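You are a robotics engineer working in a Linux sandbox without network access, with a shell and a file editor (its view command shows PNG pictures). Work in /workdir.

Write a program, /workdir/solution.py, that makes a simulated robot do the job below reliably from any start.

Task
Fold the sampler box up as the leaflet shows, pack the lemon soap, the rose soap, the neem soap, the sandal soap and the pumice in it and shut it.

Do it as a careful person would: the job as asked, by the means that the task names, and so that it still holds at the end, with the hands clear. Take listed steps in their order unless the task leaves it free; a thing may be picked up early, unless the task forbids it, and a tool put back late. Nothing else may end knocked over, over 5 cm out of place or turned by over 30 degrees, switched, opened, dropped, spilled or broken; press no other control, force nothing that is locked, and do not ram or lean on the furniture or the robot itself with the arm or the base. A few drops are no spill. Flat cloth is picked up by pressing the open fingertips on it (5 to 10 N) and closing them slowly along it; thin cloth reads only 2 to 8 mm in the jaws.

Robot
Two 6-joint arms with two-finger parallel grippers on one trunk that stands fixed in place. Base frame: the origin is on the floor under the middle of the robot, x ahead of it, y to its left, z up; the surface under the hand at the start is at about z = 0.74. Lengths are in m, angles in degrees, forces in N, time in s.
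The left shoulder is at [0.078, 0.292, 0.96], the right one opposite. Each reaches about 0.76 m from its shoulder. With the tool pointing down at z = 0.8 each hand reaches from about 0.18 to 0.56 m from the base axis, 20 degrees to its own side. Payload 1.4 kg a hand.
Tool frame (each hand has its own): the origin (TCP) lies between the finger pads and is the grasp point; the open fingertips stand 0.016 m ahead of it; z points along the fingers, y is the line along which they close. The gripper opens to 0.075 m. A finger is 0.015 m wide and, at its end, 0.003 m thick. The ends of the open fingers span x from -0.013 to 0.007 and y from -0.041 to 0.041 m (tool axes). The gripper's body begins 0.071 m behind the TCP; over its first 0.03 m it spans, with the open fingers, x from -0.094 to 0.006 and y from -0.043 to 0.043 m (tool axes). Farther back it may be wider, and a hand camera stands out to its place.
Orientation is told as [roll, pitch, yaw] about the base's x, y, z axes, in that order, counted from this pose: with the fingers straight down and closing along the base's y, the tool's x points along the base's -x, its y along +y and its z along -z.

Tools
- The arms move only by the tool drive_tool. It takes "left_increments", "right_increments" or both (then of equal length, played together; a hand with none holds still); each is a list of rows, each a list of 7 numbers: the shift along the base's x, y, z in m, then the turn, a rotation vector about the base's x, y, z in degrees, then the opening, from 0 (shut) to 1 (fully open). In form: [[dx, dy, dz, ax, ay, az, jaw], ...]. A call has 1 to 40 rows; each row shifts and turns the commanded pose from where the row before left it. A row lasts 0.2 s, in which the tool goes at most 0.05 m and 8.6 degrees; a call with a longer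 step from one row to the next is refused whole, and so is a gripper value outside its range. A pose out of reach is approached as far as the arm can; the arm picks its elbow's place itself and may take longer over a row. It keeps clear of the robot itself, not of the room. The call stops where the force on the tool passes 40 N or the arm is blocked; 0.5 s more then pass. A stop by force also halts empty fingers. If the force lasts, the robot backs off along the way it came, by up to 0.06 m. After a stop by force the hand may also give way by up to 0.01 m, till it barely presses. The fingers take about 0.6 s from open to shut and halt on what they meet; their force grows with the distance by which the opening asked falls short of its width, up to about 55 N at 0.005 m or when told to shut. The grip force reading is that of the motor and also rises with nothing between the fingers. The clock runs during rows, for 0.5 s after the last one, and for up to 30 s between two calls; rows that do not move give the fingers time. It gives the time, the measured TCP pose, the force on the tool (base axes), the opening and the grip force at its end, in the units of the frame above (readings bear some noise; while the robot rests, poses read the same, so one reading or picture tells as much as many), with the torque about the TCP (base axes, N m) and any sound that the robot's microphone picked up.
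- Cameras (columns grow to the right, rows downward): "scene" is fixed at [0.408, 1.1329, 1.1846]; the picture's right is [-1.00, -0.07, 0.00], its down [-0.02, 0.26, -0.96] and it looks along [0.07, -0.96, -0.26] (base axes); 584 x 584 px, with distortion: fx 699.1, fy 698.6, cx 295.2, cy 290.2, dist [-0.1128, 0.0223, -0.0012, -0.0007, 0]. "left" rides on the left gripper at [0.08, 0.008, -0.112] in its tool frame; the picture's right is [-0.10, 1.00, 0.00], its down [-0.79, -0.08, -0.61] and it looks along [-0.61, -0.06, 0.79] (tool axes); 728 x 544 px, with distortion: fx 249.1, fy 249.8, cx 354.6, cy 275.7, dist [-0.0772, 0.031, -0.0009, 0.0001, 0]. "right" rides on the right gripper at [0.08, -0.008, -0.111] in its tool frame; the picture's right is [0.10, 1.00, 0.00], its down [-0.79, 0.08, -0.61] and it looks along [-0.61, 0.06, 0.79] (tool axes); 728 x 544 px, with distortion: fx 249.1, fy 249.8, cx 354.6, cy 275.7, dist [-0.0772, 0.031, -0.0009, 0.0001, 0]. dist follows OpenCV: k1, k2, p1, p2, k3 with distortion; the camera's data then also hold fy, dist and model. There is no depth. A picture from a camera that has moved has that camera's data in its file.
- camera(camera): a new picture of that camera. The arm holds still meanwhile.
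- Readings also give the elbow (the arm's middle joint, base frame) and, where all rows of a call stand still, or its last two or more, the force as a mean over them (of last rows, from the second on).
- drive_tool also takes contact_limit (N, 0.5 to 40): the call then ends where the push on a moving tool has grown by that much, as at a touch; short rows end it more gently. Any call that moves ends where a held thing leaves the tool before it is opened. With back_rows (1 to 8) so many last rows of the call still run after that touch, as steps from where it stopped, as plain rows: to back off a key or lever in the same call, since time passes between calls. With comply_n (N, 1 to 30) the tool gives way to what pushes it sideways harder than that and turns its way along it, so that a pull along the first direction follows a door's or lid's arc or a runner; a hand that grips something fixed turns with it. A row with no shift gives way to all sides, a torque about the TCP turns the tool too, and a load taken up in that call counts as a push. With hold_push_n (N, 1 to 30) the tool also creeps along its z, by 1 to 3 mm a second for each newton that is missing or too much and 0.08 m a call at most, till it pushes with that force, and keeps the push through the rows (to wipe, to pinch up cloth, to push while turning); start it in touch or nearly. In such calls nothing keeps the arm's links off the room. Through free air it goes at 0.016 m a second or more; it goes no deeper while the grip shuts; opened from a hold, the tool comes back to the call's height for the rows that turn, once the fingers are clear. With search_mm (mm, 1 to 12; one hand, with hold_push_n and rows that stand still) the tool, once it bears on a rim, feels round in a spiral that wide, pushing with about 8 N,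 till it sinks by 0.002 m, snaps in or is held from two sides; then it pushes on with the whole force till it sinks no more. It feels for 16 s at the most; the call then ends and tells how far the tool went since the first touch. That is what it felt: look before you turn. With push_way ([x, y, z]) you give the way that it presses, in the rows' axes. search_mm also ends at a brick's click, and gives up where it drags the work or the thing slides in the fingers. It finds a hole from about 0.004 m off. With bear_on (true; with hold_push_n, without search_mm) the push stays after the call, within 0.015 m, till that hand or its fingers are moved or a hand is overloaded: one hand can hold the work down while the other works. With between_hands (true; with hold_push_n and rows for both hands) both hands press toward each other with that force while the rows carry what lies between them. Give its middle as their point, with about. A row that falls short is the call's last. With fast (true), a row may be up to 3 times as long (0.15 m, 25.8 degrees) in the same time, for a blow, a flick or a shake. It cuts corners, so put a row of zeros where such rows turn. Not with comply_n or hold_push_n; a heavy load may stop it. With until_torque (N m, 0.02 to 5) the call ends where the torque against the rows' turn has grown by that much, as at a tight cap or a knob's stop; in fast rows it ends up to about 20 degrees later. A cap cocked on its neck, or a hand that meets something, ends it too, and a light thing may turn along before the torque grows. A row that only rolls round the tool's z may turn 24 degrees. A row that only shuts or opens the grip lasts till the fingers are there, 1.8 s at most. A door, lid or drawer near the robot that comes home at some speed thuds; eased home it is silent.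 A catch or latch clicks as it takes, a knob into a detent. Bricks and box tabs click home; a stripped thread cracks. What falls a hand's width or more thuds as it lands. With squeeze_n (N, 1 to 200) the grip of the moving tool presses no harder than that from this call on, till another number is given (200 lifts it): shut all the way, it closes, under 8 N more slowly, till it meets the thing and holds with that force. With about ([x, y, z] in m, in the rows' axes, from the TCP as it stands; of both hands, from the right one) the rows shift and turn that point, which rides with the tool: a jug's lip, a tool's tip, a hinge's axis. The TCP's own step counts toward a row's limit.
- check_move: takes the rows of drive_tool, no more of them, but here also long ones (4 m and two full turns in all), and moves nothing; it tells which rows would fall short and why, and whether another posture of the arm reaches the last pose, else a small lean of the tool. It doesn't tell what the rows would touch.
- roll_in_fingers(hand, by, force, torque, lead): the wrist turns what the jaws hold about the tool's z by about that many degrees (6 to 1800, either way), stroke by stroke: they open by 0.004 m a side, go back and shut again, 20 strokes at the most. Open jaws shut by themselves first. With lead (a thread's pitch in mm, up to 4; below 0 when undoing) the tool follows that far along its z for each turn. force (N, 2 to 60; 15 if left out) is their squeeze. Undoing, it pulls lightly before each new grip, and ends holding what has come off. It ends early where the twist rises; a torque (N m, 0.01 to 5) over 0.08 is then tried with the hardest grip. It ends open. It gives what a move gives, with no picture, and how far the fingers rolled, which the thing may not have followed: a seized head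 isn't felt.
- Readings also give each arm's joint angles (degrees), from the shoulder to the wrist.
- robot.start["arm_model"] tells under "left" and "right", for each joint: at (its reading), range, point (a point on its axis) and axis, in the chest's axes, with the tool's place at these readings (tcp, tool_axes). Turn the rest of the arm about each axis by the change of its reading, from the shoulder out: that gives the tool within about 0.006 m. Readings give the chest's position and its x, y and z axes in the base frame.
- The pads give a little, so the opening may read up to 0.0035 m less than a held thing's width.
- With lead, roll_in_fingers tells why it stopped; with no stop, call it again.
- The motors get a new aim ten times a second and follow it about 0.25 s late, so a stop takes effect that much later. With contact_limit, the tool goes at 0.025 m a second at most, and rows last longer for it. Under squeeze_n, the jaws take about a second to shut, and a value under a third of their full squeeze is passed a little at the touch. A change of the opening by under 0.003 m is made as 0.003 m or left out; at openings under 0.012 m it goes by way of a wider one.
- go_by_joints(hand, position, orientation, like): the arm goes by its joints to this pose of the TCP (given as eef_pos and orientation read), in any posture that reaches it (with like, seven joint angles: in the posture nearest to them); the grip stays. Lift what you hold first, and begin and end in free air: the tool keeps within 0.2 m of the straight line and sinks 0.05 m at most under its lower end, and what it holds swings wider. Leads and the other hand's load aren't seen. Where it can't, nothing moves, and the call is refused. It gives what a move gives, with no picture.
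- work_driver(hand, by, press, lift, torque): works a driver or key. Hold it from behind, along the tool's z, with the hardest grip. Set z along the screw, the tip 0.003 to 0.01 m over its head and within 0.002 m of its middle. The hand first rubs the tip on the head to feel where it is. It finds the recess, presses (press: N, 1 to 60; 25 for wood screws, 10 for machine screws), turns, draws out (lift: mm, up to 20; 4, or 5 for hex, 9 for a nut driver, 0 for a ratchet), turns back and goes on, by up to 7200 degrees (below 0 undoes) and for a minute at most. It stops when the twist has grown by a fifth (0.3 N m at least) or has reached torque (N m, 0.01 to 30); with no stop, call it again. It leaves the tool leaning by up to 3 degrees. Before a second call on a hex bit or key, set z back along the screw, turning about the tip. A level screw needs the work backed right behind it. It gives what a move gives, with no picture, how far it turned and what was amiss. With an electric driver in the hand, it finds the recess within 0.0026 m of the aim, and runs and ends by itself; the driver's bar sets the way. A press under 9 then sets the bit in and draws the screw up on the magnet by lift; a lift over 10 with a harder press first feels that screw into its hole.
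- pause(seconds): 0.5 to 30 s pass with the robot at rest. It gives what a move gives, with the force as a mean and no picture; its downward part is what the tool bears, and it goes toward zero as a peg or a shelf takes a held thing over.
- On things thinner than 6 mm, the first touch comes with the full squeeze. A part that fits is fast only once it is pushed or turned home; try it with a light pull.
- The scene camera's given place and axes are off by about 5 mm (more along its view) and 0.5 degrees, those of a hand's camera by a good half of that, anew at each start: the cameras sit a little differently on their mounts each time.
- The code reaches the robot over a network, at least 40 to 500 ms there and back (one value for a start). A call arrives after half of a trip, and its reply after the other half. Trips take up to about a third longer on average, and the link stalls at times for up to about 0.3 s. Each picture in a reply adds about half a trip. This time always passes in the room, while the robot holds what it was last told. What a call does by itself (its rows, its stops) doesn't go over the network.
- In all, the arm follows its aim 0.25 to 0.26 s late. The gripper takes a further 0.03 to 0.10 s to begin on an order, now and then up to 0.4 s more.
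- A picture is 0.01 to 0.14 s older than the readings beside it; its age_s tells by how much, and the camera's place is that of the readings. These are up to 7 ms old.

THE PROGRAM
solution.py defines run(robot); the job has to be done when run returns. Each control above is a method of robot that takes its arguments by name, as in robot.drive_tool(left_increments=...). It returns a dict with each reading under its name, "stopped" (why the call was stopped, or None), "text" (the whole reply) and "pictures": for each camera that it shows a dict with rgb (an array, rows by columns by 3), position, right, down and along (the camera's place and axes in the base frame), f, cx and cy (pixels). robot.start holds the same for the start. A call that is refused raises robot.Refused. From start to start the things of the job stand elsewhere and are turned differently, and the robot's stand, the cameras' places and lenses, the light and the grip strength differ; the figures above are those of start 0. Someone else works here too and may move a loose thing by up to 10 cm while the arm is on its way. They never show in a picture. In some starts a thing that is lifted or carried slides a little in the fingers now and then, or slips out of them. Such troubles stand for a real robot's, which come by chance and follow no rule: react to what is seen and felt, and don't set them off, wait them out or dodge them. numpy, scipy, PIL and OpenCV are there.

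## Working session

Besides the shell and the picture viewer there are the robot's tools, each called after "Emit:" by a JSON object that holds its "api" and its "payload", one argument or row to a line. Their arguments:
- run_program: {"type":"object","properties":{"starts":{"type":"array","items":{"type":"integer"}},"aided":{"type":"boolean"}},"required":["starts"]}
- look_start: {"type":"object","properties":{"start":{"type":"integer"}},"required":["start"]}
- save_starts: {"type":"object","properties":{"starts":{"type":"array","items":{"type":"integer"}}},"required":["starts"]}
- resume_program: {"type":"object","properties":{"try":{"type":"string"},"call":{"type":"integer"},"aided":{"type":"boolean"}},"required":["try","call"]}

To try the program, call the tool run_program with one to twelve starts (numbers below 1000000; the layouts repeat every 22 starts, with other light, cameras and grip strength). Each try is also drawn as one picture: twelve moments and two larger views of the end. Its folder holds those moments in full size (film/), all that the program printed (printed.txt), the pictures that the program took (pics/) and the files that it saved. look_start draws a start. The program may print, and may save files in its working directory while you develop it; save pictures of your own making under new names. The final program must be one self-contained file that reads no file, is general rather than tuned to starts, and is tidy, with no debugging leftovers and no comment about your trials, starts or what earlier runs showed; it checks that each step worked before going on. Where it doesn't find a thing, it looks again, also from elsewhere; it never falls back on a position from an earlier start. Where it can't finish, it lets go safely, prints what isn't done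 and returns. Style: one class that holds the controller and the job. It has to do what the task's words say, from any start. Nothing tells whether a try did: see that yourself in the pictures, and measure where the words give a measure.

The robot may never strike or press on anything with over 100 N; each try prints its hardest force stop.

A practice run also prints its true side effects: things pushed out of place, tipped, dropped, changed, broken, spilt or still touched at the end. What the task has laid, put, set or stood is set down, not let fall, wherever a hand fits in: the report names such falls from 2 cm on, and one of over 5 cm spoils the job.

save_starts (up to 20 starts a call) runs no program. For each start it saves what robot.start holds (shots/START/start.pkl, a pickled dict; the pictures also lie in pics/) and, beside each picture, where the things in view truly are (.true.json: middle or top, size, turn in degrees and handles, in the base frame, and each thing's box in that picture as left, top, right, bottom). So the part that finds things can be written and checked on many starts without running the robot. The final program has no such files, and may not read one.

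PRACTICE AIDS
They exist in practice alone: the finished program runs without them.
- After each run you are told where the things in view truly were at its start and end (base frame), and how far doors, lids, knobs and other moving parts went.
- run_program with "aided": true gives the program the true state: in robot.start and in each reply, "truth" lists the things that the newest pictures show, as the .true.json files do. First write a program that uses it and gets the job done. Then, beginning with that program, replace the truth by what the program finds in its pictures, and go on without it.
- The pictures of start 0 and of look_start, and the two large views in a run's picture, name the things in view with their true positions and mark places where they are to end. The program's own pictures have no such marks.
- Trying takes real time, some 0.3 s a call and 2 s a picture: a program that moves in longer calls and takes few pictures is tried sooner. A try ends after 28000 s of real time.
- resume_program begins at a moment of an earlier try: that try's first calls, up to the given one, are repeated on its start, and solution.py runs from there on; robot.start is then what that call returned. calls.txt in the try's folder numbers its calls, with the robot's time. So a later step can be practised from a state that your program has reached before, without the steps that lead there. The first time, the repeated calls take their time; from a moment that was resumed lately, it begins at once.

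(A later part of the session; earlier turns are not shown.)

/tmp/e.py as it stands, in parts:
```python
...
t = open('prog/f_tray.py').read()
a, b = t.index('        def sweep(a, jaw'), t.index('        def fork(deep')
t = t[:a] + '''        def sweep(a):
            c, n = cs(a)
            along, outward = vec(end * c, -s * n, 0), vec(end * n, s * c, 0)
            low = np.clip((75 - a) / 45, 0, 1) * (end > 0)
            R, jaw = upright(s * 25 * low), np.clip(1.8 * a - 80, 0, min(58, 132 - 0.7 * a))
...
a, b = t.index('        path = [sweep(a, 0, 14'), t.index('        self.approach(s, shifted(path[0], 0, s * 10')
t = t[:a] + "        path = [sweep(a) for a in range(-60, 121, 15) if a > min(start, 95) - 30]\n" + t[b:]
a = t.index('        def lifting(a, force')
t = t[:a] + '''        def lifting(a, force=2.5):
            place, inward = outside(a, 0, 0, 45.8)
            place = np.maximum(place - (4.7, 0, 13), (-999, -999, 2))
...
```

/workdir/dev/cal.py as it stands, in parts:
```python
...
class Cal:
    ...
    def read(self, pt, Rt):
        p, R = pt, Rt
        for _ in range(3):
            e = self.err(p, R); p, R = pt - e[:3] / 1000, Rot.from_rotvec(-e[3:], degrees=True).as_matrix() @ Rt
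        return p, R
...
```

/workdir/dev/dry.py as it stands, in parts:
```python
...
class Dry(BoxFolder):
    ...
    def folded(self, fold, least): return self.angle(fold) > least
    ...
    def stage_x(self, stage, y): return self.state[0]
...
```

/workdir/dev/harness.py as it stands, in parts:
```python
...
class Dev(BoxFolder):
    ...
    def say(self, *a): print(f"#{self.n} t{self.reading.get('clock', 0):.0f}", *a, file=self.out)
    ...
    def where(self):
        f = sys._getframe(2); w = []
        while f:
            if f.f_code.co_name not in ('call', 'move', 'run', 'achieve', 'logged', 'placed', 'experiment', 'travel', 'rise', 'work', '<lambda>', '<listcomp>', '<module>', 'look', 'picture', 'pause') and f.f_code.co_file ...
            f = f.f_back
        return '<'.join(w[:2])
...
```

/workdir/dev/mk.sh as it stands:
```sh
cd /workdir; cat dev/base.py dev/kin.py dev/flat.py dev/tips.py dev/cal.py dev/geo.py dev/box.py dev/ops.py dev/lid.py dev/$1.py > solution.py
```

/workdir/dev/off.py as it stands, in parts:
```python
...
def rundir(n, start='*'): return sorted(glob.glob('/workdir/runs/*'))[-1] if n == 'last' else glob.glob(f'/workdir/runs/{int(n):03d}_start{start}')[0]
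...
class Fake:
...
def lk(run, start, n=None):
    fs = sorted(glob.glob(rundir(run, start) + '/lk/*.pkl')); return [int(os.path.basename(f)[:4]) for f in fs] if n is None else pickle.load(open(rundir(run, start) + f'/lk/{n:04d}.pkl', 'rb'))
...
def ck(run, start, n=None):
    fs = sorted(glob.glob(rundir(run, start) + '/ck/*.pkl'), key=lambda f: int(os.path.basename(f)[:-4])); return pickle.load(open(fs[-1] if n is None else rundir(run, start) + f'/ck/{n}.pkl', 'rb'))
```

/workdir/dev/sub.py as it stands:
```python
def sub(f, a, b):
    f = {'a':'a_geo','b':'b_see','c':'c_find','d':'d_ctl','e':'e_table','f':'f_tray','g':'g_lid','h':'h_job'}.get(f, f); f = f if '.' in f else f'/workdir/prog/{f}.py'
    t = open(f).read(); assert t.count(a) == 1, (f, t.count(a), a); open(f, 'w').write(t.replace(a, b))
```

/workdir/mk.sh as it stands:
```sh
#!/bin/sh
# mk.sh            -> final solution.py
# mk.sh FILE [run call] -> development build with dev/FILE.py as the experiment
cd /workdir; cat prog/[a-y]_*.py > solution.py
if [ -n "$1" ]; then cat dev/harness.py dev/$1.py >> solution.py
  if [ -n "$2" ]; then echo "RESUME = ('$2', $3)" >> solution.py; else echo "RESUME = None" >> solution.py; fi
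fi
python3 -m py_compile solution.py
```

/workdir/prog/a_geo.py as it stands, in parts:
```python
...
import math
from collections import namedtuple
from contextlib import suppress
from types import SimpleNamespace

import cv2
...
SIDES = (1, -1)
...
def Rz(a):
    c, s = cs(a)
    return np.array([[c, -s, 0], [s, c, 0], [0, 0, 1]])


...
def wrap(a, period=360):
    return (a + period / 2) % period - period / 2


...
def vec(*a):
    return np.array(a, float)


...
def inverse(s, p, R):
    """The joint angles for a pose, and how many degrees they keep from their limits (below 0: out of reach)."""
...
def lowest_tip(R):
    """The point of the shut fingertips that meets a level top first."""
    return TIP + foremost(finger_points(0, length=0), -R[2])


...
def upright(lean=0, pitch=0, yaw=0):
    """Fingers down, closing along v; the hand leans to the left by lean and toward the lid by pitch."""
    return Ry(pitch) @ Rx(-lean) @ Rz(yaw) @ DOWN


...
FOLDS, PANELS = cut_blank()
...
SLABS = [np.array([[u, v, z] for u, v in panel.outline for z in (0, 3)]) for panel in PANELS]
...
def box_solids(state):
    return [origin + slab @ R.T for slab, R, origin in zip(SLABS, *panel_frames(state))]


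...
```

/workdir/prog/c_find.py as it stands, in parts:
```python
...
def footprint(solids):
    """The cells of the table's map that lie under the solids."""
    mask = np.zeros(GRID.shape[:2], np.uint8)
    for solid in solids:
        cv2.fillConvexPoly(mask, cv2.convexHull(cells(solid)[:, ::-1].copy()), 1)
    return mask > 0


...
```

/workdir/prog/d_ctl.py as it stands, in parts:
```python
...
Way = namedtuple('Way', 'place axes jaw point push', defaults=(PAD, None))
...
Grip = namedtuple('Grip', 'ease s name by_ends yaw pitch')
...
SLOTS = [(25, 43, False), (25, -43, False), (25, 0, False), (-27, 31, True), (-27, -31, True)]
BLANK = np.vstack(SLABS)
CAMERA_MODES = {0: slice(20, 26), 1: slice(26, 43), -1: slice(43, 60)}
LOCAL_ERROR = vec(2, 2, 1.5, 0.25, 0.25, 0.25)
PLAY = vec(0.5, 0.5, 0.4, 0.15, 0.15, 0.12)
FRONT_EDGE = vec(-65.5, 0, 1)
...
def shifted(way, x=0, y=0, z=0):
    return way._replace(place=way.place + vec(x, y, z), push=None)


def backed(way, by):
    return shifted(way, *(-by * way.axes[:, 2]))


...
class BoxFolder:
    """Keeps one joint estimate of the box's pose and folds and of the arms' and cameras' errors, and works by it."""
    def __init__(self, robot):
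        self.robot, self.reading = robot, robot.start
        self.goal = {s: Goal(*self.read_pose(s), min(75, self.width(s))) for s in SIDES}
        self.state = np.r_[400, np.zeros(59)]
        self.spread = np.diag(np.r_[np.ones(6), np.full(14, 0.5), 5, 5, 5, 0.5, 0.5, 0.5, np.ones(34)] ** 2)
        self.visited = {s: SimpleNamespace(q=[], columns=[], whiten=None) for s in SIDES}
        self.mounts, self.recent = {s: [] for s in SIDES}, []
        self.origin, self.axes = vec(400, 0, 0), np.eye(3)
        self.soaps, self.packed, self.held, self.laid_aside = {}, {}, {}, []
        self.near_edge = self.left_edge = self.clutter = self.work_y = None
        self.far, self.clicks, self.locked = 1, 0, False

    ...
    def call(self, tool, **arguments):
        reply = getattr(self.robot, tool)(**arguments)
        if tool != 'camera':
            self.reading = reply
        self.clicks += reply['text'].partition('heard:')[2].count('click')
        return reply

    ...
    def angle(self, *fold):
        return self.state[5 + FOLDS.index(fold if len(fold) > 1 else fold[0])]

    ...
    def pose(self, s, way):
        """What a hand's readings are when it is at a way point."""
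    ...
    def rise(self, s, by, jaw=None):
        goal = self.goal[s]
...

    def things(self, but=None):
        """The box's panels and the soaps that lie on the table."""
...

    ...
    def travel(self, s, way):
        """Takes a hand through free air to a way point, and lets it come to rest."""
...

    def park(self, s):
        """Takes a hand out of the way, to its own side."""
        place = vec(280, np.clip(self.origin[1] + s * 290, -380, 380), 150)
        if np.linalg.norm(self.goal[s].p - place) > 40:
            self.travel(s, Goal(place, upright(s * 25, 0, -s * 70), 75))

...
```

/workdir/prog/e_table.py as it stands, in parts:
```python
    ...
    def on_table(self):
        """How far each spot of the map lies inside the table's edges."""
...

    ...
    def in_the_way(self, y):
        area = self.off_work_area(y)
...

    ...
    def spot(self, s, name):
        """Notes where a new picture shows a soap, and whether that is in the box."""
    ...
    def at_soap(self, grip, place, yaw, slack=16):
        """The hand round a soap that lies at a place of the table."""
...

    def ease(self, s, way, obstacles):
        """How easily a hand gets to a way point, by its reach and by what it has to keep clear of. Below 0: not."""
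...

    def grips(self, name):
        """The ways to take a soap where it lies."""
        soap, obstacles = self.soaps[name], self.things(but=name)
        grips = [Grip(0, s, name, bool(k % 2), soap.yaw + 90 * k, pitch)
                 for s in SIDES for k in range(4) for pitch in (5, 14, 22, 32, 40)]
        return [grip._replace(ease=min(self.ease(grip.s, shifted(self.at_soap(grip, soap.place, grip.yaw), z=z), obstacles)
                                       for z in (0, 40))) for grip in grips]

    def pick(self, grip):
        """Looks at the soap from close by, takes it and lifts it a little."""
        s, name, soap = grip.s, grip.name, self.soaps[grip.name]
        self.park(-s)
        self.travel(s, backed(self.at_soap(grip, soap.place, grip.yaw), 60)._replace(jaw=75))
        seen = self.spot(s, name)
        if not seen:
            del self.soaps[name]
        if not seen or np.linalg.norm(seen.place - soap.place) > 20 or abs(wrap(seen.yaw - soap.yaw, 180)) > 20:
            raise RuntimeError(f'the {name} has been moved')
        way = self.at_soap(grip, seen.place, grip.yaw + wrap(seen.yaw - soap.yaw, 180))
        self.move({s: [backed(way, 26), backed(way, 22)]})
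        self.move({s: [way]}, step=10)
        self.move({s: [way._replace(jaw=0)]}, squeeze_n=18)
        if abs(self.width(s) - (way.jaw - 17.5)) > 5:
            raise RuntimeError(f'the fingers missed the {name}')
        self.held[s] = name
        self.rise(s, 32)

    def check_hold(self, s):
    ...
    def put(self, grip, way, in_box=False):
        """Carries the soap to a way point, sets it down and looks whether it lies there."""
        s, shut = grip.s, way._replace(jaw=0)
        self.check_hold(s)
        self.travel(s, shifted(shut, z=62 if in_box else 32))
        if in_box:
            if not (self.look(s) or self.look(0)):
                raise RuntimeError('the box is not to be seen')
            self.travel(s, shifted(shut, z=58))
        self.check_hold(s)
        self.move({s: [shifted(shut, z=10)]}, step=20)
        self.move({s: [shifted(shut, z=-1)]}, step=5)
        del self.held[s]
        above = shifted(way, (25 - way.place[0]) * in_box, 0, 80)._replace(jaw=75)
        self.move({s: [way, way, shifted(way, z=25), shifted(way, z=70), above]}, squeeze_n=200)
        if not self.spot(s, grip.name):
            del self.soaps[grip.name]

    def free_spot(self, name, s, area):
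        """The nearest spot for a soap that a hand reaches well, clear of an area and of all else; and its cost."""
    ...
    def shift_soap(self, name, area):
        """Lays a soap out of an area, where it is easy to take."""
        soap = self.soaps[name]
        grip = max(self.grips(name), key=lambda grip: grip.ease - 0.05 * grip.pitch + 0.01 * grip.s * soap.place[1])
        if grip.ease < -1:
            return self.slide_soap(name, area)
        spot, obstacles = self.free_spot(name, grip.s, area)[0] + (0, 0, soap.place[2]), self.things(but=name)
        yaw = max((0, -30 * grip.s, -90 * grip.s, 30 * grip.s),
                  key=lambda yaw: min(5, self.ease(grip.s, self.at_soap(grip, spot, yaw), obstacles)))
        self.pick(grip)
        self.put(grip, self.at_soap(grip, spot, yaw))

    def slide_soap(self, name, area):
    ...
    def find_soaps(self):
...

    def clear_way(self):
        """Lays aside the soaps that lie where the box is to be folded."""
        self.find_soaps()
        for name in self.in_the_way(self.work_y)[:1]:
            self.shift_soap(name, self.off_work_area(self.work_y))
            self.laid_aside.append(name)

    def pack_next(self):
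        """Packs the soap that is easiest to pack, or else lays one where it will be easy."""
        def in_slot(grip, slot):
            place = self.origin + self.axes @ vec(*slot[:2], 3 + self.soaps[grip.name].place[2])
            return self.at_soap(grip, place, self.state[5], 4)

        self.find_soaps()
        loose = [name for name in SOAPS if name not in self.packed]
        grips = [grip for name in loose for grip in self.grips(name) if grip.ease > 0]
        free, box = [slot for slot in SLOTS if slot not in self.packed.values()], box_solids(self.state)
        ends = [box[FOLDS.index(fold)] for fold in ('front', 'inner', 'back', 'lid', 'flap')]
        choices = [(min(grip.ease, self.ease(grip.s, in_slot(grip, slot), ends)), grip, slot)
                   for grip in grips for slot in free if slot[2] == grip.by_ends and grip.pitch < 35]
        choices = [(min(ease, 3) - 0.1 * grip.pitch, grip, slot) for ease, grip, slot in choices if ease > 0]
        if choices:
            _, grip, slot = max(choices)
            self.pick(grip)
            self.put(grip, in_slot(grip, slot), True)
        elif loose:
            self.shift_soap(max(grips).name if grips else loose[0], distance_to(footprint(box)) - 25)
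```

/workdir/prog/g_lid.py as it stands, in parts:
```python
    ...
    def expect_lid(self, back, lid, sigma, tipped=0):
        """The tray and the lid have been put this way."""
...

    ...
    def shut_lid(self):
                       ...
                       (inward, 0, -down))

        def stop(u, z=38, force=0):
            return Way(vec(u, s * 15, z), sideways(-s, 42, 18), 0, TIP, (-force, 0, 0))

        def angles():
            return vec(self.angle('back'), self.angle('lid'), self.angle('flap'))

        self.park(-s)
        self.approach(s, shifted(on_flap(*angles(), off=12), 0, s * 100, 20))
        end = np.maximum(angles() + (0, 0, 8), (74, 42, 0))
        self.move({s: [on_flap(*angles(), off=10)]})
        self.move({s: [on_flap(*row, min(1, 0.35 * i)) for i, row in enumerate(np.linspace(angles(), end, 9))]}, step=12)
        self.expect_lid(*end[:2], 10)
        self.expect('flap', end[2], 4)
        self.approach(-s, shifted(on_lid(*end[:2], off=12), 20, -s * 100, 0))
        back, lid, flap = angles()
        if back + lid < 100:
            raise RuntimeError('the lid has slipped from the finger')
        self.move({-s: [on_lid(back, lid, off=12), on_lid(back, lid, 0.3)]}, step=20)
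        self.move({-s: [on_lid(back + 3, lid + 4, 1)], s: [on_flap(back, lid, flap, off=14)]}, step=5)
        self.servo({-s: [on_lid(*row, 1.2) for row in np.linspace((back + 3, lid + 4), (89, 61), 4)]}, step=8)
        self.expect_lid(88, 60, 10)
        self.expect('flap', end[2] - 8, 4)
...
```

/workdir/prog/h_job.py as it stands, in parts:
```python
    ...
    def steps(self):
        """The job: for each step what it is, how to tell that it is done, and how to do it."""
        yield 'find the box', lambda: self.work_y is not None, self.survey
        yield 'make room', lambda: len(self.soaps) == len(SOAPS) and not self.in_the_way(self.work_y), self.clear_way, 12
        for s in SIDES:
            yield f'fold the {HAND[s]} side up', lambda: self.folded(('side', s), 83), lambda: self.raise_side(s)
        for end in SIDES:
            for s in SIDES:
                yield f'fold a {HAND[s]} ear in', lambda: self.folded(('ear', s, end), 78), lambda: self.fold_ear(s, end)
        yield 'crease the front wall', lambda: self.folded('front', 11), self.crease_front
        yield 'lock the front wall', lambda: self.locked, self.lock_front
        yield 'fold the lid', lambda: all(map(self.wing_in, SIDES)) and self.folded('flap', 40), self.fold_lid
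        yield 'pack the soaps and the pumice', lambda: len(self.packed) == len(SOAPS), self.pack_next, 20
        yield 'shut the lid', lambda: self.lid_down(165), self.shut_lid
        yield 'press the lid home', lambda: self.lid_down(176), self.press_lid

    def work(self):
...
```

```bash
cd /workdir && grep -n 'slide_soap' runs/090_start3*/log.txt | cut -c1-170 | head -12; echo; grep -n 'slide_soap' runs/090_start14*/log.txt | cut -c1-190 | head -14; cat dev/off.py | head -40
```

```text
491:#473 t939 park:4<slide_soap:11 l@-95,284,130 w75.0 F1,0,-0 [373,-51,0] wl102 wr101 
492:#474 t945 slide_soap:12<shift_soap:5 r@274,-189,84 w75.0 F-2,-1,0 [373,-51,0] L33 P58 wr101 
493:#475 t945 slide_soap:13<shift_soap:5 SPOT sandal soap box 0/0 m0.83 [ 685. -243.] -53 h18 true [ 687. -238.    9.] -54  [373,-51,0 e-1,-6,-0.3] B34~ L33 P58 wl102~ wr
494:#476 t947 slide_soap:17<shift_soap:5 r@317,-186,34 w0.0 F-4,-0,0 [373,-51,0] L33 P58 wr101 
495:#477 t952 slide_soap:18<shift_soap:5 r@228,-193,20 w0.0 F-0,-1,0 [373,-51,0] B34 L33 P58 wr101 
496:#478 t953 slide_soap:20<shift_soap:5 r@192,-197,85 w75.0 F2,1,-1 [373,-51,0] B34 L33 P58 wr101 
497:#479 t953 slide_soap:21<shift_soap:5 SPOT sandal soap box 0/0 m0.82 [ 587. -246.] -51 h18 true [ 586. -238.    9.] -54  [373,-51,0 e-1,-6,-0.3] B34 L33 P58 wl102~ wr1

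422:#402 t805 park:4<slide_soap:11 l@-99,281,131 w74.5 F2,0,-0 [372,-90,-3] wr101 
423:#403 t808 slide_soap:12<shift_soap:5 r@278,86,69 w74.5 F-2,-1,1 [384,-53,39] B6 L9 P58 wl100 wr106 
424:#404 t808 slide_soap:13<shift_soap:5 SPOT lemon soap box 0/64 m0.93 [708.  11.] -32 h18 true [709.  11.   9.] -33  [384,-53,39 e-16,-42,-41.4] B6(42) L9(-19) P58 wl100 wr106(102)
425:#405 t810 slide_soap:17<shift_soap:5 r@342,123,32 w0.0 F-2,-3,2 [386,-52,40] B2 L7 P47 wl100 wr100 
426:#406 t816 slide_soap:18<shift_soap:5 r@282,52,16 w0.0 F-1,-0,-1 [306,-68,28] L4 P45 wl100 wr95 
427:#407 t817 slide_soap:20<shift_soap:5 r@234,27,66 w74.9 F3,1,-0 [274,-71,24] B9 L9 P46 wl100 wr95 
428:#408 t817 slide_soap:21<shift_soap:5 SPOT lemon soap box 2/78 m0.93 [708.  13.] -32 h18 true [709.  11.   9.] -33  [274,-71,24 e+94,-24,-26.4] B9(42) L9(-19) P46(58) wl100 wr95(102)
430:#409 t820 slide_soap:12<shift_soap:5 r@284,99,64 w75.1 F-0,-0,0 [281,-71,29] B6 L8 P46 wl100 wr95 
431:#410 t820 slide_soap:13<shift_soap:5 SPOT lemon soap box 0/12 m0.95 [708.  13.] -32 h18 true [709.  11.   9.] -33  [281,-71,29 e+87,-24,-31.4] B6(42) L8(-19) P46(58) wl100 wr95(102)
432:#411 t822 slide_soap:17<shift_soap:5 r@339,128,35 w0.0 F-1,-2,1 [281,-71,29] B6 L8 P46 wl100 wr95 
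433:#412 t827 slide_soap:18<shift_soap:5 r@281,58,18 w0.0 F-1,-1,-0 [281,-71,29] B6 L8 P46 wl100 wr95 
434:#413 t828 slide_soap:20<shift_soap:5 r@226,30,60 w74.7 F1,2,-1 [281,-71,29] B6 L8 P46 wl100 wr95 
435:#414 t828 slide_soap:21<shift_soap:5 SPOT lemon soap box 2/67 m0.95 [712.  15.] -33 h18 true [710.  12.   9.] -33  [281,-71,29 e+87,-24,-31.4] B6(42) L8(-19) P46(58) wl100 wr95(102)
437:#415 t833 park:4<slide_soap:11 r@-79,-281,130 w74.7 F-0,-1,1 [281,-71,29] B6 L8 P46 wl100 
"""offline helpers for the real program"""
import pickle, glob, json, time, os, sys, copy
exec(''.join(open(f).read() for f in sorted(glob.glob('/workdir/prog/[a-y]_*.py'))))
np.set_printoptions(precision=1, suppress=True, linewidth=220)
TN = {'front wall': 'front', 'wall top': 'top', 'inner wall': 'inner', 'back wall': 'back', 'lid': 'lid', 'lid flap': 'flap'}
for _s in SIDES: TN.update({f'{HAND[_s]} side': ('side', _s), f'{HAND[_s]} front ear': ('ear', _s, -1), f'{HAND[_s]} back ear': ('ear', _s, 1), f'{HAND[_s]} lid wing': ('wing', _s)})
AB = ['', 'F', 'T', 'I', 'B', 'L', 'P', 'sl', 'fl', 'bl', 'wl', 'sr', 'fr', 'br', 'wr']
def rundir(n, start='*'): return sorted(glob.glob('/workdir/runs/*'))[-1] if n == 'last' else glob.glob(f'/workdir/runs/{int(n):03d}_start{start}')[0]
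def png_for(d, meta):
    for f in glob.glob(d + '/pics/*.json'):
        j = json.load(open(f))
        if np.allclose(j.get('position', 9), meta['position'], atol=2e-4) and abs(j.get('age_s', 0) - meta.get('age_s', 0)) < 1e-6: return f[:-5] + '.png'
class Fake:
    def __init__(s, read): s.start = read
    def camera(s, camera): return {'pictures': {camera: s.pic}, 'text': ''}
def overlay(B, view, rgb, k=2, state=None):
    a = B.aimed(view); im = cv2.resize(np.ascontiguousarray(rgb[..., ::-1]), None, fx=k, fy=k, interpolation=cv2.INTER_CUBIC)
    m = cv2.resize(np.isfinite(view.screen).astype(np.uint8), None, fx=k, fy=k); cv2.drawContours(im, cv2.findContours(m, cv2.RETR_LIST, 1)[0], -1, (120, 60, 0), 1)
    e = seen_edges(a, B.state if state is None else state, np.ones(len(EDGES.panel), bool))
    for p, o in zip(e.pixel, e.outline): cv2.circle(im, tuple(np.round(((p + 0.5) * k - 0.5) * 16).astype(int)), 20, (0, 0, 255) if o else (0, 255, 0), -1, cv2.LINE_AA, 4)
    return im
def sheet(ims, c=2, f='/workdir/v/a.png'):
    h, w = max(i.shape[0] for i in ims), max(i.shape[1] for i in ims); ims = [np.pad(i, ((0, h - i.shape[0]), (0, w - i.shape[1]), (0, 0))) for i in ims]
    while len(ims) % c: ims.append(ims[0] * 0)
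    cv2.imwrite(f, np.vstack([np.hstack(ims[i:i + c]) for i in range(0, len(ims), c)]))
import types; sys.modules['sol'] = types.ModuleType('sol'); sys.modules['sol'].Goal = Goal; sys.modules['sol'].Way = Way
def lk(run, start, n=None):
    fs = sorted(glob.glob(rundir(run, start) + '/lk/*.pkl')); return [int(os.path.basename(f)[:4]) for f in fs] if n is None else pickle.load(open(rundir(run, start) + f'/lk/{n:04d}.pkl', 'rb'))
def revive(d, final=None):
    """a BoxFolder as it was before a logged picture, the view and the rgb"""
    rgb = cv2.imdecode(d['png'], 1)[..., ::-1]; F = Fake({**d['read'], 'text': ''}); F.pic = {**d['pic'], 'rgb': rgb}; B = BoxFolder(F); B.__dict__.update(pickle.loads(d['snap']))
    if final: B.__dict__.update({k: copy.deepcopy(final[k]) for k in ('state', 'spread', 'visited', 'mounts')})
    return B, B.picture(d['s']), rgb
def ck(run, start, n=None):
    fs = sorted(glob.glob(rundir(run, start) + '/ck/*.pkl'), key=lambda f: int(os.path.basename(f)[:-4])); return pickle.load(open(fs[-1] if n is None else rundir(run, start) + f'/ck/{n}.pkl', 'rb'))
```

View /workdir/start0/pics/000_scene.png

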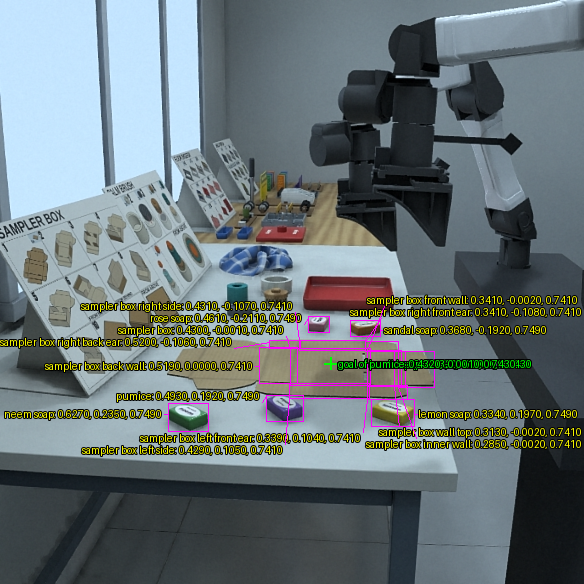

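```bash
cd /workdir && cat > /tmp/m4.py <<'E'
exec(open('/workdir/dev/off.py').read())
def load(run,start,n=None):
    c=ck(run,start,n); B=BoxFolder(Fake({**c['reading'],'text':''})); B.__dict__.update(c); return B
if __name__=='__main__':
    print(sorted(int(os.path.basename(f)[:-4]) for f in glob.glob(rundir(90,14)+'/ck/*')))
    B=load(90,14,sorted(int(os.path.basename(f)[:-4]) for f in glob.glob(rundir(90,14)+'/ck/*'))[1]); self=B; name='lemon soap'
    print(B.state[:6],B.work_y,{k:v.place for k,v in B.soaps.items()})
    def on_top(s, pitch, roll):
        place = self.soaps[name].place * (1, 1, 2)
        h=math.degrees(math.atan2(place[1] - s * 300, place[0] - 60))
        R = self.axes.T @ Rz(h) @ upright(0, -pitch, roll)
        return Way(self.axes.T @ (place -6*Rz(h)[:,0]- self.origin), R, 0, lowest_tip(R))
    ob=B.things(but=name)
    for s in SIDES:
        for pitch in (40,44,48,52,56):
            print(s,pitch,[f'{B.ease(s,on_top(s,pitch,r),ob):.0f}/{inverse(s,*B.pose(s,on_top(s,pitch,r))[:2])[1]:.0f}' for r in (0,30,-30,60,-60,90,-90)])
    im=np.dstack([(B.clutter>0)*(B.on_table()>0)*120+40]*3).astype(np.uint8); im[footprint(B.things())]=(0,0,255); cv2.imwrite('v/a.png',cv2.resize(np.ascontiguousarray(im[::-1,::-1]),None,fx=2,fy=2))
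E
python3 /tmp/m4.py; cat prog/c_find.py | sed -n 95,143p
```

```text
[0, 27, 35, 44, 80, 111, 131, 151, 171, 200, 220, 233, 268, 346, 360, 374, 387, 401, 408, 414, 422, 430, 437, 444, 451, 458, 465, 472, 479, 487, 494, 501, 509, 517]
[ 445.4 -160.1    0.1   -0.6    0.1   -9.7] -95.0 {'lemon soap': array([695.9,   2.7,   9. ]), 'rose soap': array([ 423.4, -362.9,    9. ]), 'neem soap': array([559.9,  10.8,   9. ]), 'sandal soap': array([ 517.3, -390.2,    9. ]), 'pumice': array([376.7, 101.8,   9. ])}
1 40 ['-113/-89', '-102/-78', '-104/-80', '-73/-49', '-75/-51', '-25/-1', '-27/-3']
1 44 ['-75/-51', '-65/-41', '-66/-42', '-36/-12', '-40/-16', '9/14', '9/13']
1 48 ['-39/-15', '-26/-2', '-27/-3', '7/11', '6/10', '9/23', '9/23']
1 52 ['-8/11', '-4/14', '-4/14', '9/21', '9/21', '9/30', '9/29']
1 56 ['-19/22', '-15/24', '-15/24', '9/28', '9/28', '6/29', '6/32']
-1 40 ['-109/-85', '-99/-75', '-99/-75', '-69/-45', '-69/-45', '-22/2', '-23/1']
-1 44 ['-71/-47', '-61/-37', '-62/-38', '-30/-6', '-30/-6', '9/16', '9/15']
-1 48 ['-31/-7', '-23/1', '-23/1', '8/12', '8/12', '9/24', '9/24']
-1 52 ['-8/13', '-4/15', '-4/16', '9/22', '9/22', '9/30', '9/30']
-1 56 ['-19/23', '-15/24', '-15/25', '9/29', '9/29', '6/30', '6/31']
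    seen = view.screen[window] > depth
    patch = colour[window] * seen
    shape = np.vstack([BLOCK * (size - 1.2), LABEL * size])

    def overlap(guess, label=labelled):
        pixels = project(view, vec(*guess[:2], place[2]) + shape @ Rz(2 * guess[2]).T)[0]
        pixels = np.round((pixels - corner + 0.5) * 48 - 8).astype(np.int32)
        drawn = np.zeros(3 * np.array(patch.shape), np.uint8)
        cv2.fillConvexPoly(drawn, cv2.convexHull(pixels[:8]), 255, cv2.LINE_8, 4)
        if label:
            cv2.fillConvexPoly(drawn, pixels[8:], 0, cv2.LINE_8, 4)
        drawn = cv2.resize(drawn, patch.shape[::-1], interpolation=cv2.INTER_AREA) * seen / 255
        return 1 - np.abs(drawn - patch).sum() / (drawn.sum() + patch.sum() + 1)

    def improved(guess, step, tries):
        simplex = guess + step * np.vstack([np.zeros(3), np.eye(3)])
        options = dict(initial_simplex=simplex, maxfev=tries, xatol=0.2, fatol=1e-3)
        return minimize(lambda g: -overlap(g), guess, method='Nelder-Mead', options=options)

    rough = min((improved(vec(*place[:2], yaw / 2), 7, 20) for yaw in (0, 45, 90, 135)), key=lambda fit: fit.fun)
    best = improved(rough.x, 3, 70).x
    soap = SimpleNamespace(place=vec(*best[:2], place[2]), yaw=wrap(2 * best[2], 180), size=size,
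                           match=overlap(best), blur=depth / view.focal[0])
    showing = in_sight(view, *project(view, soap.place + shape @ Rz(soap.yaw).T))
    soap.whole = showing.all()
    soap.likely = soap.whole and soap.match > 0.83
    if labelled:
        soap.likely = showing[8:].mean() > 0.7 and soap.match > max(0.68, overlap(best, False))
    return soap


def find_soap(view, name):
    """The soap of this name, told by its colour, its size and its pale label; or None."""
    colour = colour_map(view, name)
    mask = cv2.morphologyEx((colour > 0.8).astype(np.uint8), cv2.MORPH_OPEN, np.ones((2, 2)))
    found = []
    for outline in cv2.findContours(cv2.dilate(mask, np.ones((3, 3))), cv2.RETR_EXTERNAL, cv2.CHAIN_APPROX_SIMPLE)[0]:
        pixels = outline[:, 0].astype(float)
        place = on_plane(view, [(pixels.min(0) + pixels.max(0)) / 2], 9)[0]
        area = cv2.contourArea(cv2.convexHull(outline))
        true_area = area * ((place - view.eye) @ view.axes[:, 2] / view.focal[0]) ** 2
        if area > 60 and 400 < true_area < 7000 and 100 < place[0] < 850 and abs(place[1]) < 560:
            found.append(fit_soap(view, colour, place, SOAP_SIZE, True))
            if found[-1].match < 0.78 and found[-1].blur < 1.2:
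                for size in (SOAP_SIZE, SOAP_SIZE[[0, 2, 1]]):
                    found.append(fit_soap(view, colour, on_plane(view, [pixels.mean(0)], size[2] / 2)[0], size, False))
    return max((soap for soap in found if soap.likely), key=lambda soap: soap.match, default=None)
```

```bash
cd /workdir && grep -n 'slide_soap' runs/090_start2*/log.txt | cut -c1-150 | head -7; cat > /tmp/m5.py <<'E'
exec(open('/workdir/dev/off.py').read())
for st in (2,3,14):
  for n in lk(90,st):
    d=lk(90,st,n)
    if 'slide_soap:13' in d['where']:
        g=pickle.loads(d['snap'])['goal'][d['s']]; R=g.R
        print(st,n,d['s'],g.p,'z',R[:,2].round(2)*100,'y',R[:,1]*100, lowest_tip(R))
E
python3 /tmp/m5.py | head
```

```text
481:#462 t865 park:4<slide_soap:11 r@-63,-284,135 w74.9 F-0,1,-1 [343,-87,1] 
482:#463 t867 slide_soap:12<shift_soap:5 l@-112,225,88 w74.6 F0,-0,1 [343,-87,1] 
483:#464 t867 slide_soap:13<shift_soap:5 SPOT neem soap box 0/0 m0.87 [215. 156.] -48 h18 true [218. 152.   9.] -48  [343,-87,1 e+0,+2,-0.5] B28~(25) 
484:#465 t868 slide_soap:17<shift_soap:5 l@-133,246,32 w0.0 F0,0,1 [343,-87,1] 
485:#466 t872 slide_soap:18<shift_soap:5 l@-72,247,21 w0.0 F1,-1,3 [343,-87,1] 
486:#467 t873 slide_soap:20<shift_soap:5 l@-52,229,86 w74.6 F-0,0,-0 [343,-87,1] wl100 
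487:#468 t873 slide_soap:21<shift_soap:5 SPOT neem soap box 23/23 m0.87 [274. 160.] -48 h18 true [276. 156.   9.] -49  [343,-87,1 e+0,+2,-0.5] B28~(25
```

```bash
cd /workdir && cat > /tmp/m5.py <<'E'
exec(open('/workdir/dev/off.py').read())
for st in (2,3,14):
  k=0
  for n in lk(90,st):
    d=lk(90,st,n)
    if 'slide_soap' in d['where'] or n in (464,475,404):
        g=pickle.loads(d['snap'])['goal'][d['s']]; R=g.R
        print(st,n,d['s'],g.p,'z',R[:,2]*100,'y',R[:,1]*100, lowest_tip(R)); k+=1
        if k>0: break
E
python3 /tmp/m5.py | head
```

```text
2 464 1 [232.1 130.7 104.1] z [-24.7  20.  -94.8] y [69.  72.3 -2.7] [-7.9  0.1 16. ]
3 475 -1 [ 639.7 -241.6   85.7] z [ 39.7   6.5 -91.5] y [91.6  2.4 40. ] [-4.1 -1.4 16. ]
14 404 -1 [638.1 -19.8  91.1] z [ 69.6  35.2 -62.5] y [-56.1 -27.6 -78. ] [-1.7  2.1 16. ]
```

```bash
cd /workdir && cat > /tmp/m6.py <<'E'
exec(open('/tmp/m4.py').read().split("if __name__")[0])
for run,st in ((90,3),(90,14),(90,11),(90,2)):
    ns=sorted(int(os.path.basename(f)[:-4]) for f in glob.glob(rundir(run,st)+'/ck/*'))
    n=[int(l.split()[0][1:]) for l in open(rundir(run,st)+'/log.txt') if '===== pack' in l][0]
    B=load(run,st,n); print(st,n,B.state[[0,1,5]],[round(B.angle(f)) for f in ('back','lid','flap',('wing',1),('wing',-1))])
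    box=box_solids(B.state); ends=[box[FOLDS.index(f)] for f in ('front','inner','back','lid','flap')]; wings=[box[FOLDS.index(('wing',s))] for s in SIDES]
    for s in SIDES:
      for slot in SLOTS[:4]:
        out=[]
        for pitch in (5,14,22,32):
            g=Grip(0,s,'pumice',slot[2],0,pitch); w=B.at_soap(g,B.origin+B.axes@vec(*slot[:2],12),B.state[5],4)
            out.append('%3.0f/%3.0f'%(B.ease(s,w,ends),min(B.ease(s,shifted(w,z=z),wings) for z in (0,30,60))))
        print(' ',s,slot,*out)
E
python3 /tmp/m6.py
```

```text
3 406 [370.1 -55.7  -0.4] [33, 34, 54, 103, 101]
  1 (25, 43, False)   9/ -2   9/ -2   9/  9   9/  9
  1 (25, -43, False)   6/-28   9/ -2   9/  9   9/  9
  1 (25, 0, False)   9/  9   9/  9   9/  9   9/  9
  1 (-27, 31, True)   9/  9   9/  9   3/  9  -2/  0
  -1 (25, 43, False)  -2/ -2   9/ -2   9/  9   9/  9
  -1 (25, -43, False)  -2/ -2  -2/ -2   9/  9   9/  9
  -1 (25, 0, False)  -2/  9  -2/  9   9/  9   9/  9
  -1 (-27, 31, True)   9/  9   9/  9   3/  9  -2/  9
14 346 [367.2 -95.3  -2.5] [42, 14, 58, 99, 100]
  1 (25, 43, False)   7/ -2   9/ -2   9/  9   9/  9
  1 (25, -43, False) -97/-117 -33/-58   7/  7   7/  7
  1 (25, 0, False) -20/-42   9/  9   9/  9   9/  9
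  1 (-27, 31, True)   9/  9   9/  9   3/  9  -2/  7
  -1 (25, 43, False)   9/ -2   9/ -2   9/  9   9/  9
  -1 (25, -43, False)   7/ -2   9/ -2   9/  9   9/  9
  -1 (25, 0, False)   9/  9   9/  9   9/  9   9/  9
  -1 (-27, 31, True)   9/  9   9/  9   3/  9  -2/  6
11 422 [357.9 -57.7  -1.7] [42, 14, 59, 101, 102]
  1 (25, 43, False)   9/ -2   9/ -1   9/  9   9/  9
  1 (25, -43, False) -25/-51   9/ -1   9/  9   9/  9
  1 (25, 0, False)   9/  9   9/  9   9/  9   9/  9
  1 (-27, 31, True)   9/  9   8/  9   2/  6  -8/ -8
  -1 (25, 43, False)   9/ -2   9/ -1   9/  9   9/  9
  -1 (25, -43, False)   6/ -2   9/ -1   9/  9   9/  9
  -1 (25, 0, False)   8/  9   9/  9   9/  9   9/  9
  -1 (-27, 31, True)   9/  9   8/  9   2/  9  -3/ -3
2 406 [342.7 -84.5   0.4] [33, 24, 56, 99, 99]
  1 (25, 43, False)   9/ -2   9/  4   9/  9   9/  9
  1 (25, -43, False) -44/-64   7/  4   7/  7   7/  7
  1 (25, 0, False)   9/  9   9/  9   9/  9   9/  9
  1 (-27, 31, True)   9/  9   8/  9  -8/ -8 -14/-14
  -1 (25, 43, False)   9/ -2   9/  4   9/  9   9/  9
  -1 (25, -43, False)  -0/ -2   9/  4   9/  9   9/  9
  -1 (25, 0, False)   3/  9   9/  9   9/  9   9/  9
  -1 (-27, 31, True)   9/  9   8/  9  -5/ -5 -14/-14
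```

```bash
cd /workdir && cat > /tmp/e1.py <<'E'
exec(open('/workdir/dev/sub.py').read())
sub('d','''    def park(self, s):
        """Takes a hand out of the way, to its own side."""
        place = vec(280, np.clip(self.origin[1] + s * 290, -380, 380), 150)
''','''    def park(self, s, beside=None):
        """Takes a hand out of the way, to its own side of the box and of another place."""
        out = min(380, s * self.origin[1] + 290)
        out = out if beside is None else np.clip(s * beside[1] + 290, out, 500)
        place = vec(280, s * out, 150 + 0.7 * max(0, out - 380))
''')
sub('d','''self.soaps, self.packed, self.held, self.laid_aside = {}, {}, {}, []''','''self.soaps, self.packed, self.held, self.laid_aside, self.missed = {}, {}, {}, [], Counter()''')
sub('a','from collections import namedtuple','from collections import Counter, namedtuple')
sub('d','''BLANK = np.vstack(SLABS)
''','''BLANK = np.vstack(SLABS)
# The folds of the open box, as it stands to be packed.
OPEN_BOX = [90, 81, 99, 40, 25, 58] + 2 * [90, 90, 90, 100]
''')
sub('e','''    def grips(self, name):
        """The ways to take a soap where it lies."""
        soap, obstacles = self.soaps[name], self.things(but=name)
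        grips = [Grip(0, s, name, bool(k % 2), soap.yaw + 90 * k, pitch)
                 for s in SIDES for k in range(4) for pitch in (5, 14, 22, 32, 40)]
        return [grip._replace(ease=min(self.ease(grip.s, shifted(self.at_soap(grip, soap.place, grip.yaw), z=z), obstacles)
                                       for z in (0, 40))) for grip in grips]
''','''    def grips(self, name, obstacles=None):
        """The ways to take a soap where it lies. A hand that has missed it there ranks lower."""
        def rated(grip):
            way = self.at_soap(grip, soap.place, grip.yaw)
            ease = min(self.ease(grip.s, shifted(way, z=z), obstacles) for z in (0, 40))
            return grip._replace(ease=ease - 5 * self.missed[name, grip.s])

        soap, obstacles = self.soaps[name], obstacles or self.things(but=name)
        return [rated(Grip(0, s, name, bool(k % 2), soap.yaw + 90 * k, pitch))
                for s in SIDES for k in range(4) for pitch in (5, 14, 22, 32, 40)]
''')
sub('e','''        self.park(-s)
        self.travel(s, backed(self.at_soap(grip, soap.place, grip.yaw), 60)._replace(jaw=75))
        seen = self.spot(s, name)
        if not seen:
            del self.soaps[name]
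        if not seen or np.linalg.norm(seen.place - soap.place) > 20 or abs(wrap(seen.yaw - soap.yaw, 180)) > 20:
            raise RuntimeError(f'the {name} has been moved')
''','''        self.missed[name, s] += 1
        self.park(-s, soap.place)
        self.travel(s, backed(self.at_soap(grip, soap.place, grip.yaw), 60)._replace(jaw=75))
        seen = self.spot(s, name)
        if not seen:
            del self.soaps[name]
        if not seen or np.linalg.norm(seen.place - soap.place) > 20 or abs(wrap(seen.yaw - soap.yaw, 180)) > 20:
            self.missed[name, s] -= 1
            return False
''')
sub('e','''        """Looks at the soap from close by, takes it and lifts it a little."""''','''        """Looks at the soap from close by, takes it and lifts it a little. False if it isn't where it was seen."""''')
sub('e','''        self.held[s] = name
        self.rise(s, 32)
''','''        self.held[s], self.missed[name, s] = name, 0
        self.rise(s, 32)
        return True
''')
sub('e','''        self.pick(grip)
        self.put(grip, self.at_soap(grip, spot, yaw))
''','''        if self.pick(grip):
            self.put(grip, self.at_soap(grip, spot, yaw))
''')
sub('e','''        if not self.spot(s, grip.name):
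            del self.soaps[grip.name]

    def free_spot''','''        if in_box:
            self.expect_lid(self.angle('back'), self.angle('lid'), 3)
        if not self.spot(s, grip.name):
            del self.soaps[grip.name]

    def free_spot''')
sub('e','''        ends = [box[FOLDS.index(fold)] for fold in ('front', 'inner', 'back', 'lid', 'flap')]
        choices = [(min(grip.ease, self.ease(grip.s, in_slot(grip, slot), ends)), grip, slot)
                   for grip in grips for slot in free if slot[2] == grip.by_ends and grip.pitch < 35]
        choices = [(min(ease, 3) - 0.1 * grip.pitch, grip, slot) for ease, grip, slot in choices if ease > 0]
        if choices:
            _, grip, slot = max(choices)
            self.pick(grip)
            self.put(grip, in_slot(grip, slot), True)
''','''        ends = [box[FOLDS.index(fold)] for fold in ('front', 'inner', 'back', 'lid', 'flap')]
        choices = [(grip, slot) for grip in grips for slot in free if slot[2] == grip.by_ends and grip.pitch < 35
                   and self.ease(grip.s, in_slot(grip, slot), ends) > 0]
        if choices:
            grip, slot = max(choices, key=lambda choice: merit(*choice))
            if self.pick(grip):
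                self.put(grip, in_slot(grip, slot), True)
''')
sub('e','''            return self.at_soap(grip, place, self.state[5], 4)

''','''            return self.at_soap(grip, place, self.state[5], 4)

        def merit(grip, slot):
            wings = [box[FOLDS.index(('wing', s))] for s in SIDES]
            ease = min(3, grip.ease, self.ease(grip.s, in_slot(grip, slot), ends + wings))
            return ease - 0.1 * grip.pitch + 2.5 * (abs(slot[1]) > 40)

''')
sub('e','''    def clear_way(self):
        """Lays aside the soaps that lie where the box is to be folded."""
        self.find_soaps()
        for name in self.in_the_way(self.work_y)[:1]:
''','''    def ill_placed(self):
        """The soaps that lie where the box is to be folded, or where they would be hard to take once it stands."""
        box = box_solids(np.r_[self.stage_x('lid', self.work_y), self.work_y, 0, 0, 0, 0, OPEN_BOX])
        return self.in_the_way(self.work_y) or [name for name in self.soaps if self.laid_aside.count(name) < 5
                                                and max(self.grips(name, box)).ease < 2]

    def clear_way(self):
        self.find_soaps()
        for name in self.ill_placed()[:1]:
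''')
sub('h','''not self.in_the_way(self.work_y), self.clear_way, 12''','''not self.ill_placed(), self.clear_way, 20''')
E
cat dev/sub.py; python3 /tmp/e1.py; python3 -c "
exec(open('dev/off.py').read()); print(FOLDS)"
```

```text
def sub(f, a, b):
    f = {'a':'a_geo','b':'b_see','c':'c_find','d':'d_ctl','e':'e_table','f':'f_tray','g':'g_lid','h':'h_job'}.get(f, f); f = f if '.' in f else f'/workdir/prog/{f}.py'
    t = open(f).read(); assert t.count(a) == 1, (f, t.count(a), a); open(f, 'w').write(t.replace(a, b))
['base', 'front', 'top', 'inner', 'back', 'lid', 'flap', ('side', 1), ('ear', 1, -1), ('ear', 1, 1), ('wing', 1), ('side', -1), ('ear', -1, -1), ('ear', -1, 1), ('wing', -1)]
```

```bash
cd /workdir && cat > /tmp/e2.py <<'E'
exec(open('/workdir/dev/sub.py').read())
sub('e','''        def on_top(s, pitch, roll):
            place = self.soaps[name].place * (1, 1, 2)
            R = self.axes.T @ Rz(math.degrees(math.atan2(place[1] - s * 300, place[0] - 60))) @ upright(0, -pitch, roll)
            return Way(self.axes.T @ (place - self.origin), R, 0, lowest_tip(R))

        obstacles = self.things(but=name)
        postures = [(s, pitch, roll) for pitch in (20, -20, 30, 40, 48, 55) for s in SIDES for roll in (0, 60, -60, 90, -90)]
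        posture = max(postures, key=lambda posture: min(4, self.ease(posture[0], on_top(*posture), obstacles)))
        s = posture[0]
        self.park(-s)
''','''        def on_top(s, pitch, roll):
            place = self.soaps[name].place * (1, 1, 2)
            R = self.axes.T @ Rz(math.degrees(math.atan2(place[1] - s * 300, place[0] - 60))) @ upright(0, -pitch, roll)
            return Way(self.axes.T @ (place - self.origin), R, 0, lowest_tip(R))

        def merit(posture):
            ease = min(self.ease(posture[0], way, obstacles) for way in (on_top(*posture), backed(on_top(*posture), 75)))
            return min(4, ease) + 0.001 * posture[0] * self.soaps[name].place[1] - 0.03 * abs(posture[1])

        obstacles = self.things(but=name)
        posture = max(product(SIDES, (20, -20, 30, 38, 44, 50, 56), (0, 60, -60, 90, -90)), key=merit)
        if merit(posture) < -5:
            raise RuntimeError(f'the {name} is out of reach')
        s, self.missed[name, 1], self.missed[name, -1] = posture[0], 0, 0
        self.park(-s, self.soaps[name].place)
''')
sub('a','from contextlib import suppress\n','from contextlib import suppress\nfrom itertools import product\n')
E
python3 /tmp/e2.py; cat > dev/x7.py <<'E'
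def spy(D, names):
    real = D.move
    def move(paths, **k):
        real(paths, **k)
        if D.where().split(':')[0] in names:
            D.call('camera', camera='scene'); t = D.ts['lemon soap']; D.say('      truth', np.round(np.array(t['centre']) * 1000), t['yaw'])
    D.move = move
def experiment(D):
    spy(D, ('slide_soap',)); D.k = 1; D.work()
experiment.tries = 1
experiment.stop = 'fold the left'
E
sh mk.sh x7 090_start14 27; ls runs | tail -3; cat runs/090_start14*/calls.txt | sed -n '26,29p' | cut -c1-100
```

```text
090_start14
090_start2
090_start3
26 33.8 s camera
27 34.1 s camera
28 39.2 s drive_tool
29 41.7 s drive_tool
```

Emit:
{"api": "resume_program", "payload": {
  "try": "090_start14",
  "call": 27,
  "aided": true
}}

```text
start 14: the program ran to its end; ended at 55 s after 13 calls; force stops 0; side effects: none; picture: runs/091_start14/film.png
truly, at the start (base frame, m): sampler box middle [0.453, -0.155, 0.741], turned -100.0 degrees; lemon soap middle [0.709, 0.011, 0.749], turned 147.0 degrees; sampler box inside top [0.454, -0.155, 0.743], turned -100.0 degrees; rose soap middle [0.427, -0.352, 0.749], turned 37.0 degrees; neem soap middle [0.569, 0.017, 0.749], turned -59.0 degrees; sandal soap middle [0.524, -0.386, 0.749], turned 147.0 degrees; pumice middle [0.384, 0.109, 0.749], turned 50.0 degrees; sampler box left front ear middle [0.382, -0.035, 0.741], turned to -0.0 degrees (shut 90.0, open 0.0); sampler box right front ear middle [0.345, -0.244, 0.741], turned to -0.0 degrees (shut 90.0, open 0.0); sampler box left side middle [0.471, -0.05, 0.741], turned to -0.0 degrees (shut 90.0, open 0.0); sampler box inner wall middle [0.31, -0.13, 0.741], turned to -0.0 degrees (shut 90.0, open 0.0); sampler box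 wall top middle [0.337, -0.135, 0.741], turned to -0.0 degrees (shut 90.0, open 0.0); sampler box front wall middle [0.365, -0.139, 0.741], turned to -0.0 degrees (shut 90.0, open 0.0); sampler box right side middle [0.435, -0.259, 0.741], turned to -0.0 degrees (shut 90.0, open 0.0); sampler box left back ear middle [0.558, -0.065, 0.741], turned to 0.0 degrees (shut 90.0, open 0.0); sampler box right back ear middle [0.522, -0.274, 0.741], turned to 0.0 degrees (shut 90.0, open 0.0)
truly, at the end (base frame, m): sampler box middle [0.453, -0.155, 0.741], turned -100.0 degrees; lemon soap middle [0.637, 0.051, 0.749], turned 145.0 degrees; sampler box inside top [0.454, -0.155, 0.743], turned -100.0 degrees; rose soap middle [0.427, -0.352, 0.749], turned 37.0 degrees; neem soap middle [0.613, 0.103, 0.749], turned -60.0 degrees; sandal soap middle [0.524, -0.386, 0.749], turned 147.0 degrees; pumice middle [0.384, 0.109, 0.749], turned 50.0 degrees; sampler box left back ear middle [0.558, -0.065, 0.741], turned to 0.0 degrees (shut 90.0, open 0.0); sampler box left side middle [0.471, -0.05, 0.741], turned to -0.0 degrees (shut 90.0, open 0.0); sampler box left lid wing middle [0.642, -0.091, 0.741], turned to 0.0 degrees (shut 90.0, open 0.0); sampler box right front ear middle [0.345, -0.244, 0.741], turned to -0.0 degrees (shut 90.0, open 0.0); sampler box left front ear middle [0.382, -0.035, 0.741], turned to -0.0 degrees (shut 90.0, open 0.0); sampler box right side middle [0.435, -0.259, 0.741], turned to -0.0 degrees (shut 90.0, open 0.0); sampler box back wall middle [0.541, -0.17, 0.741], turned to -0.0 degrees (shut 90.0, open 0.0); sampler box lid middle [0.623, -0.184, 0.741], turned to -0.0 degrees (shut 90.0, open 0.0); red tray middle [0.402, -0.58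, 0.754], turned -90.0 degrees
truly, parts that move: sampler box left front ear turns from 90 (shut) to 0 (open) degrees: -0 at the start, -0 to -0 on the way, -0 at the end; sampler box right front ear turns from 90 (shut) to 0 (open) degrees: -0 at the start, -0 to -0 on the way, -0 at the end; sampler box left side turns from 90 (shut) to 0 (open) degrees: -0 at the start, -0 to -0 on the way, -0 at the end; sampler box inner wall turns from 90 (shut) to 0 (open) degrees: -0 at the start, -0 to -0 on the way, -0 at the end; sampler box wall top turns from 90 (shut) to 0 (open) degrees: -0 at the start, -0 to -0 on the way, -0 at the end; sampler box front wall turns from 90 (shut) to 0 (open) degrees: -0 at the start, -0 to -0 on the way, -0 at the end; sampler box right side turns from 90 (shut) to 0 (open) degrees: -0 at the start, -0 to -0 on the way, -0 at the end; sampler box left back ear turns from 90 (shut) to 0 (open) degrees: 0 at the start, 0 to 0 on the way, 0 at the end
```

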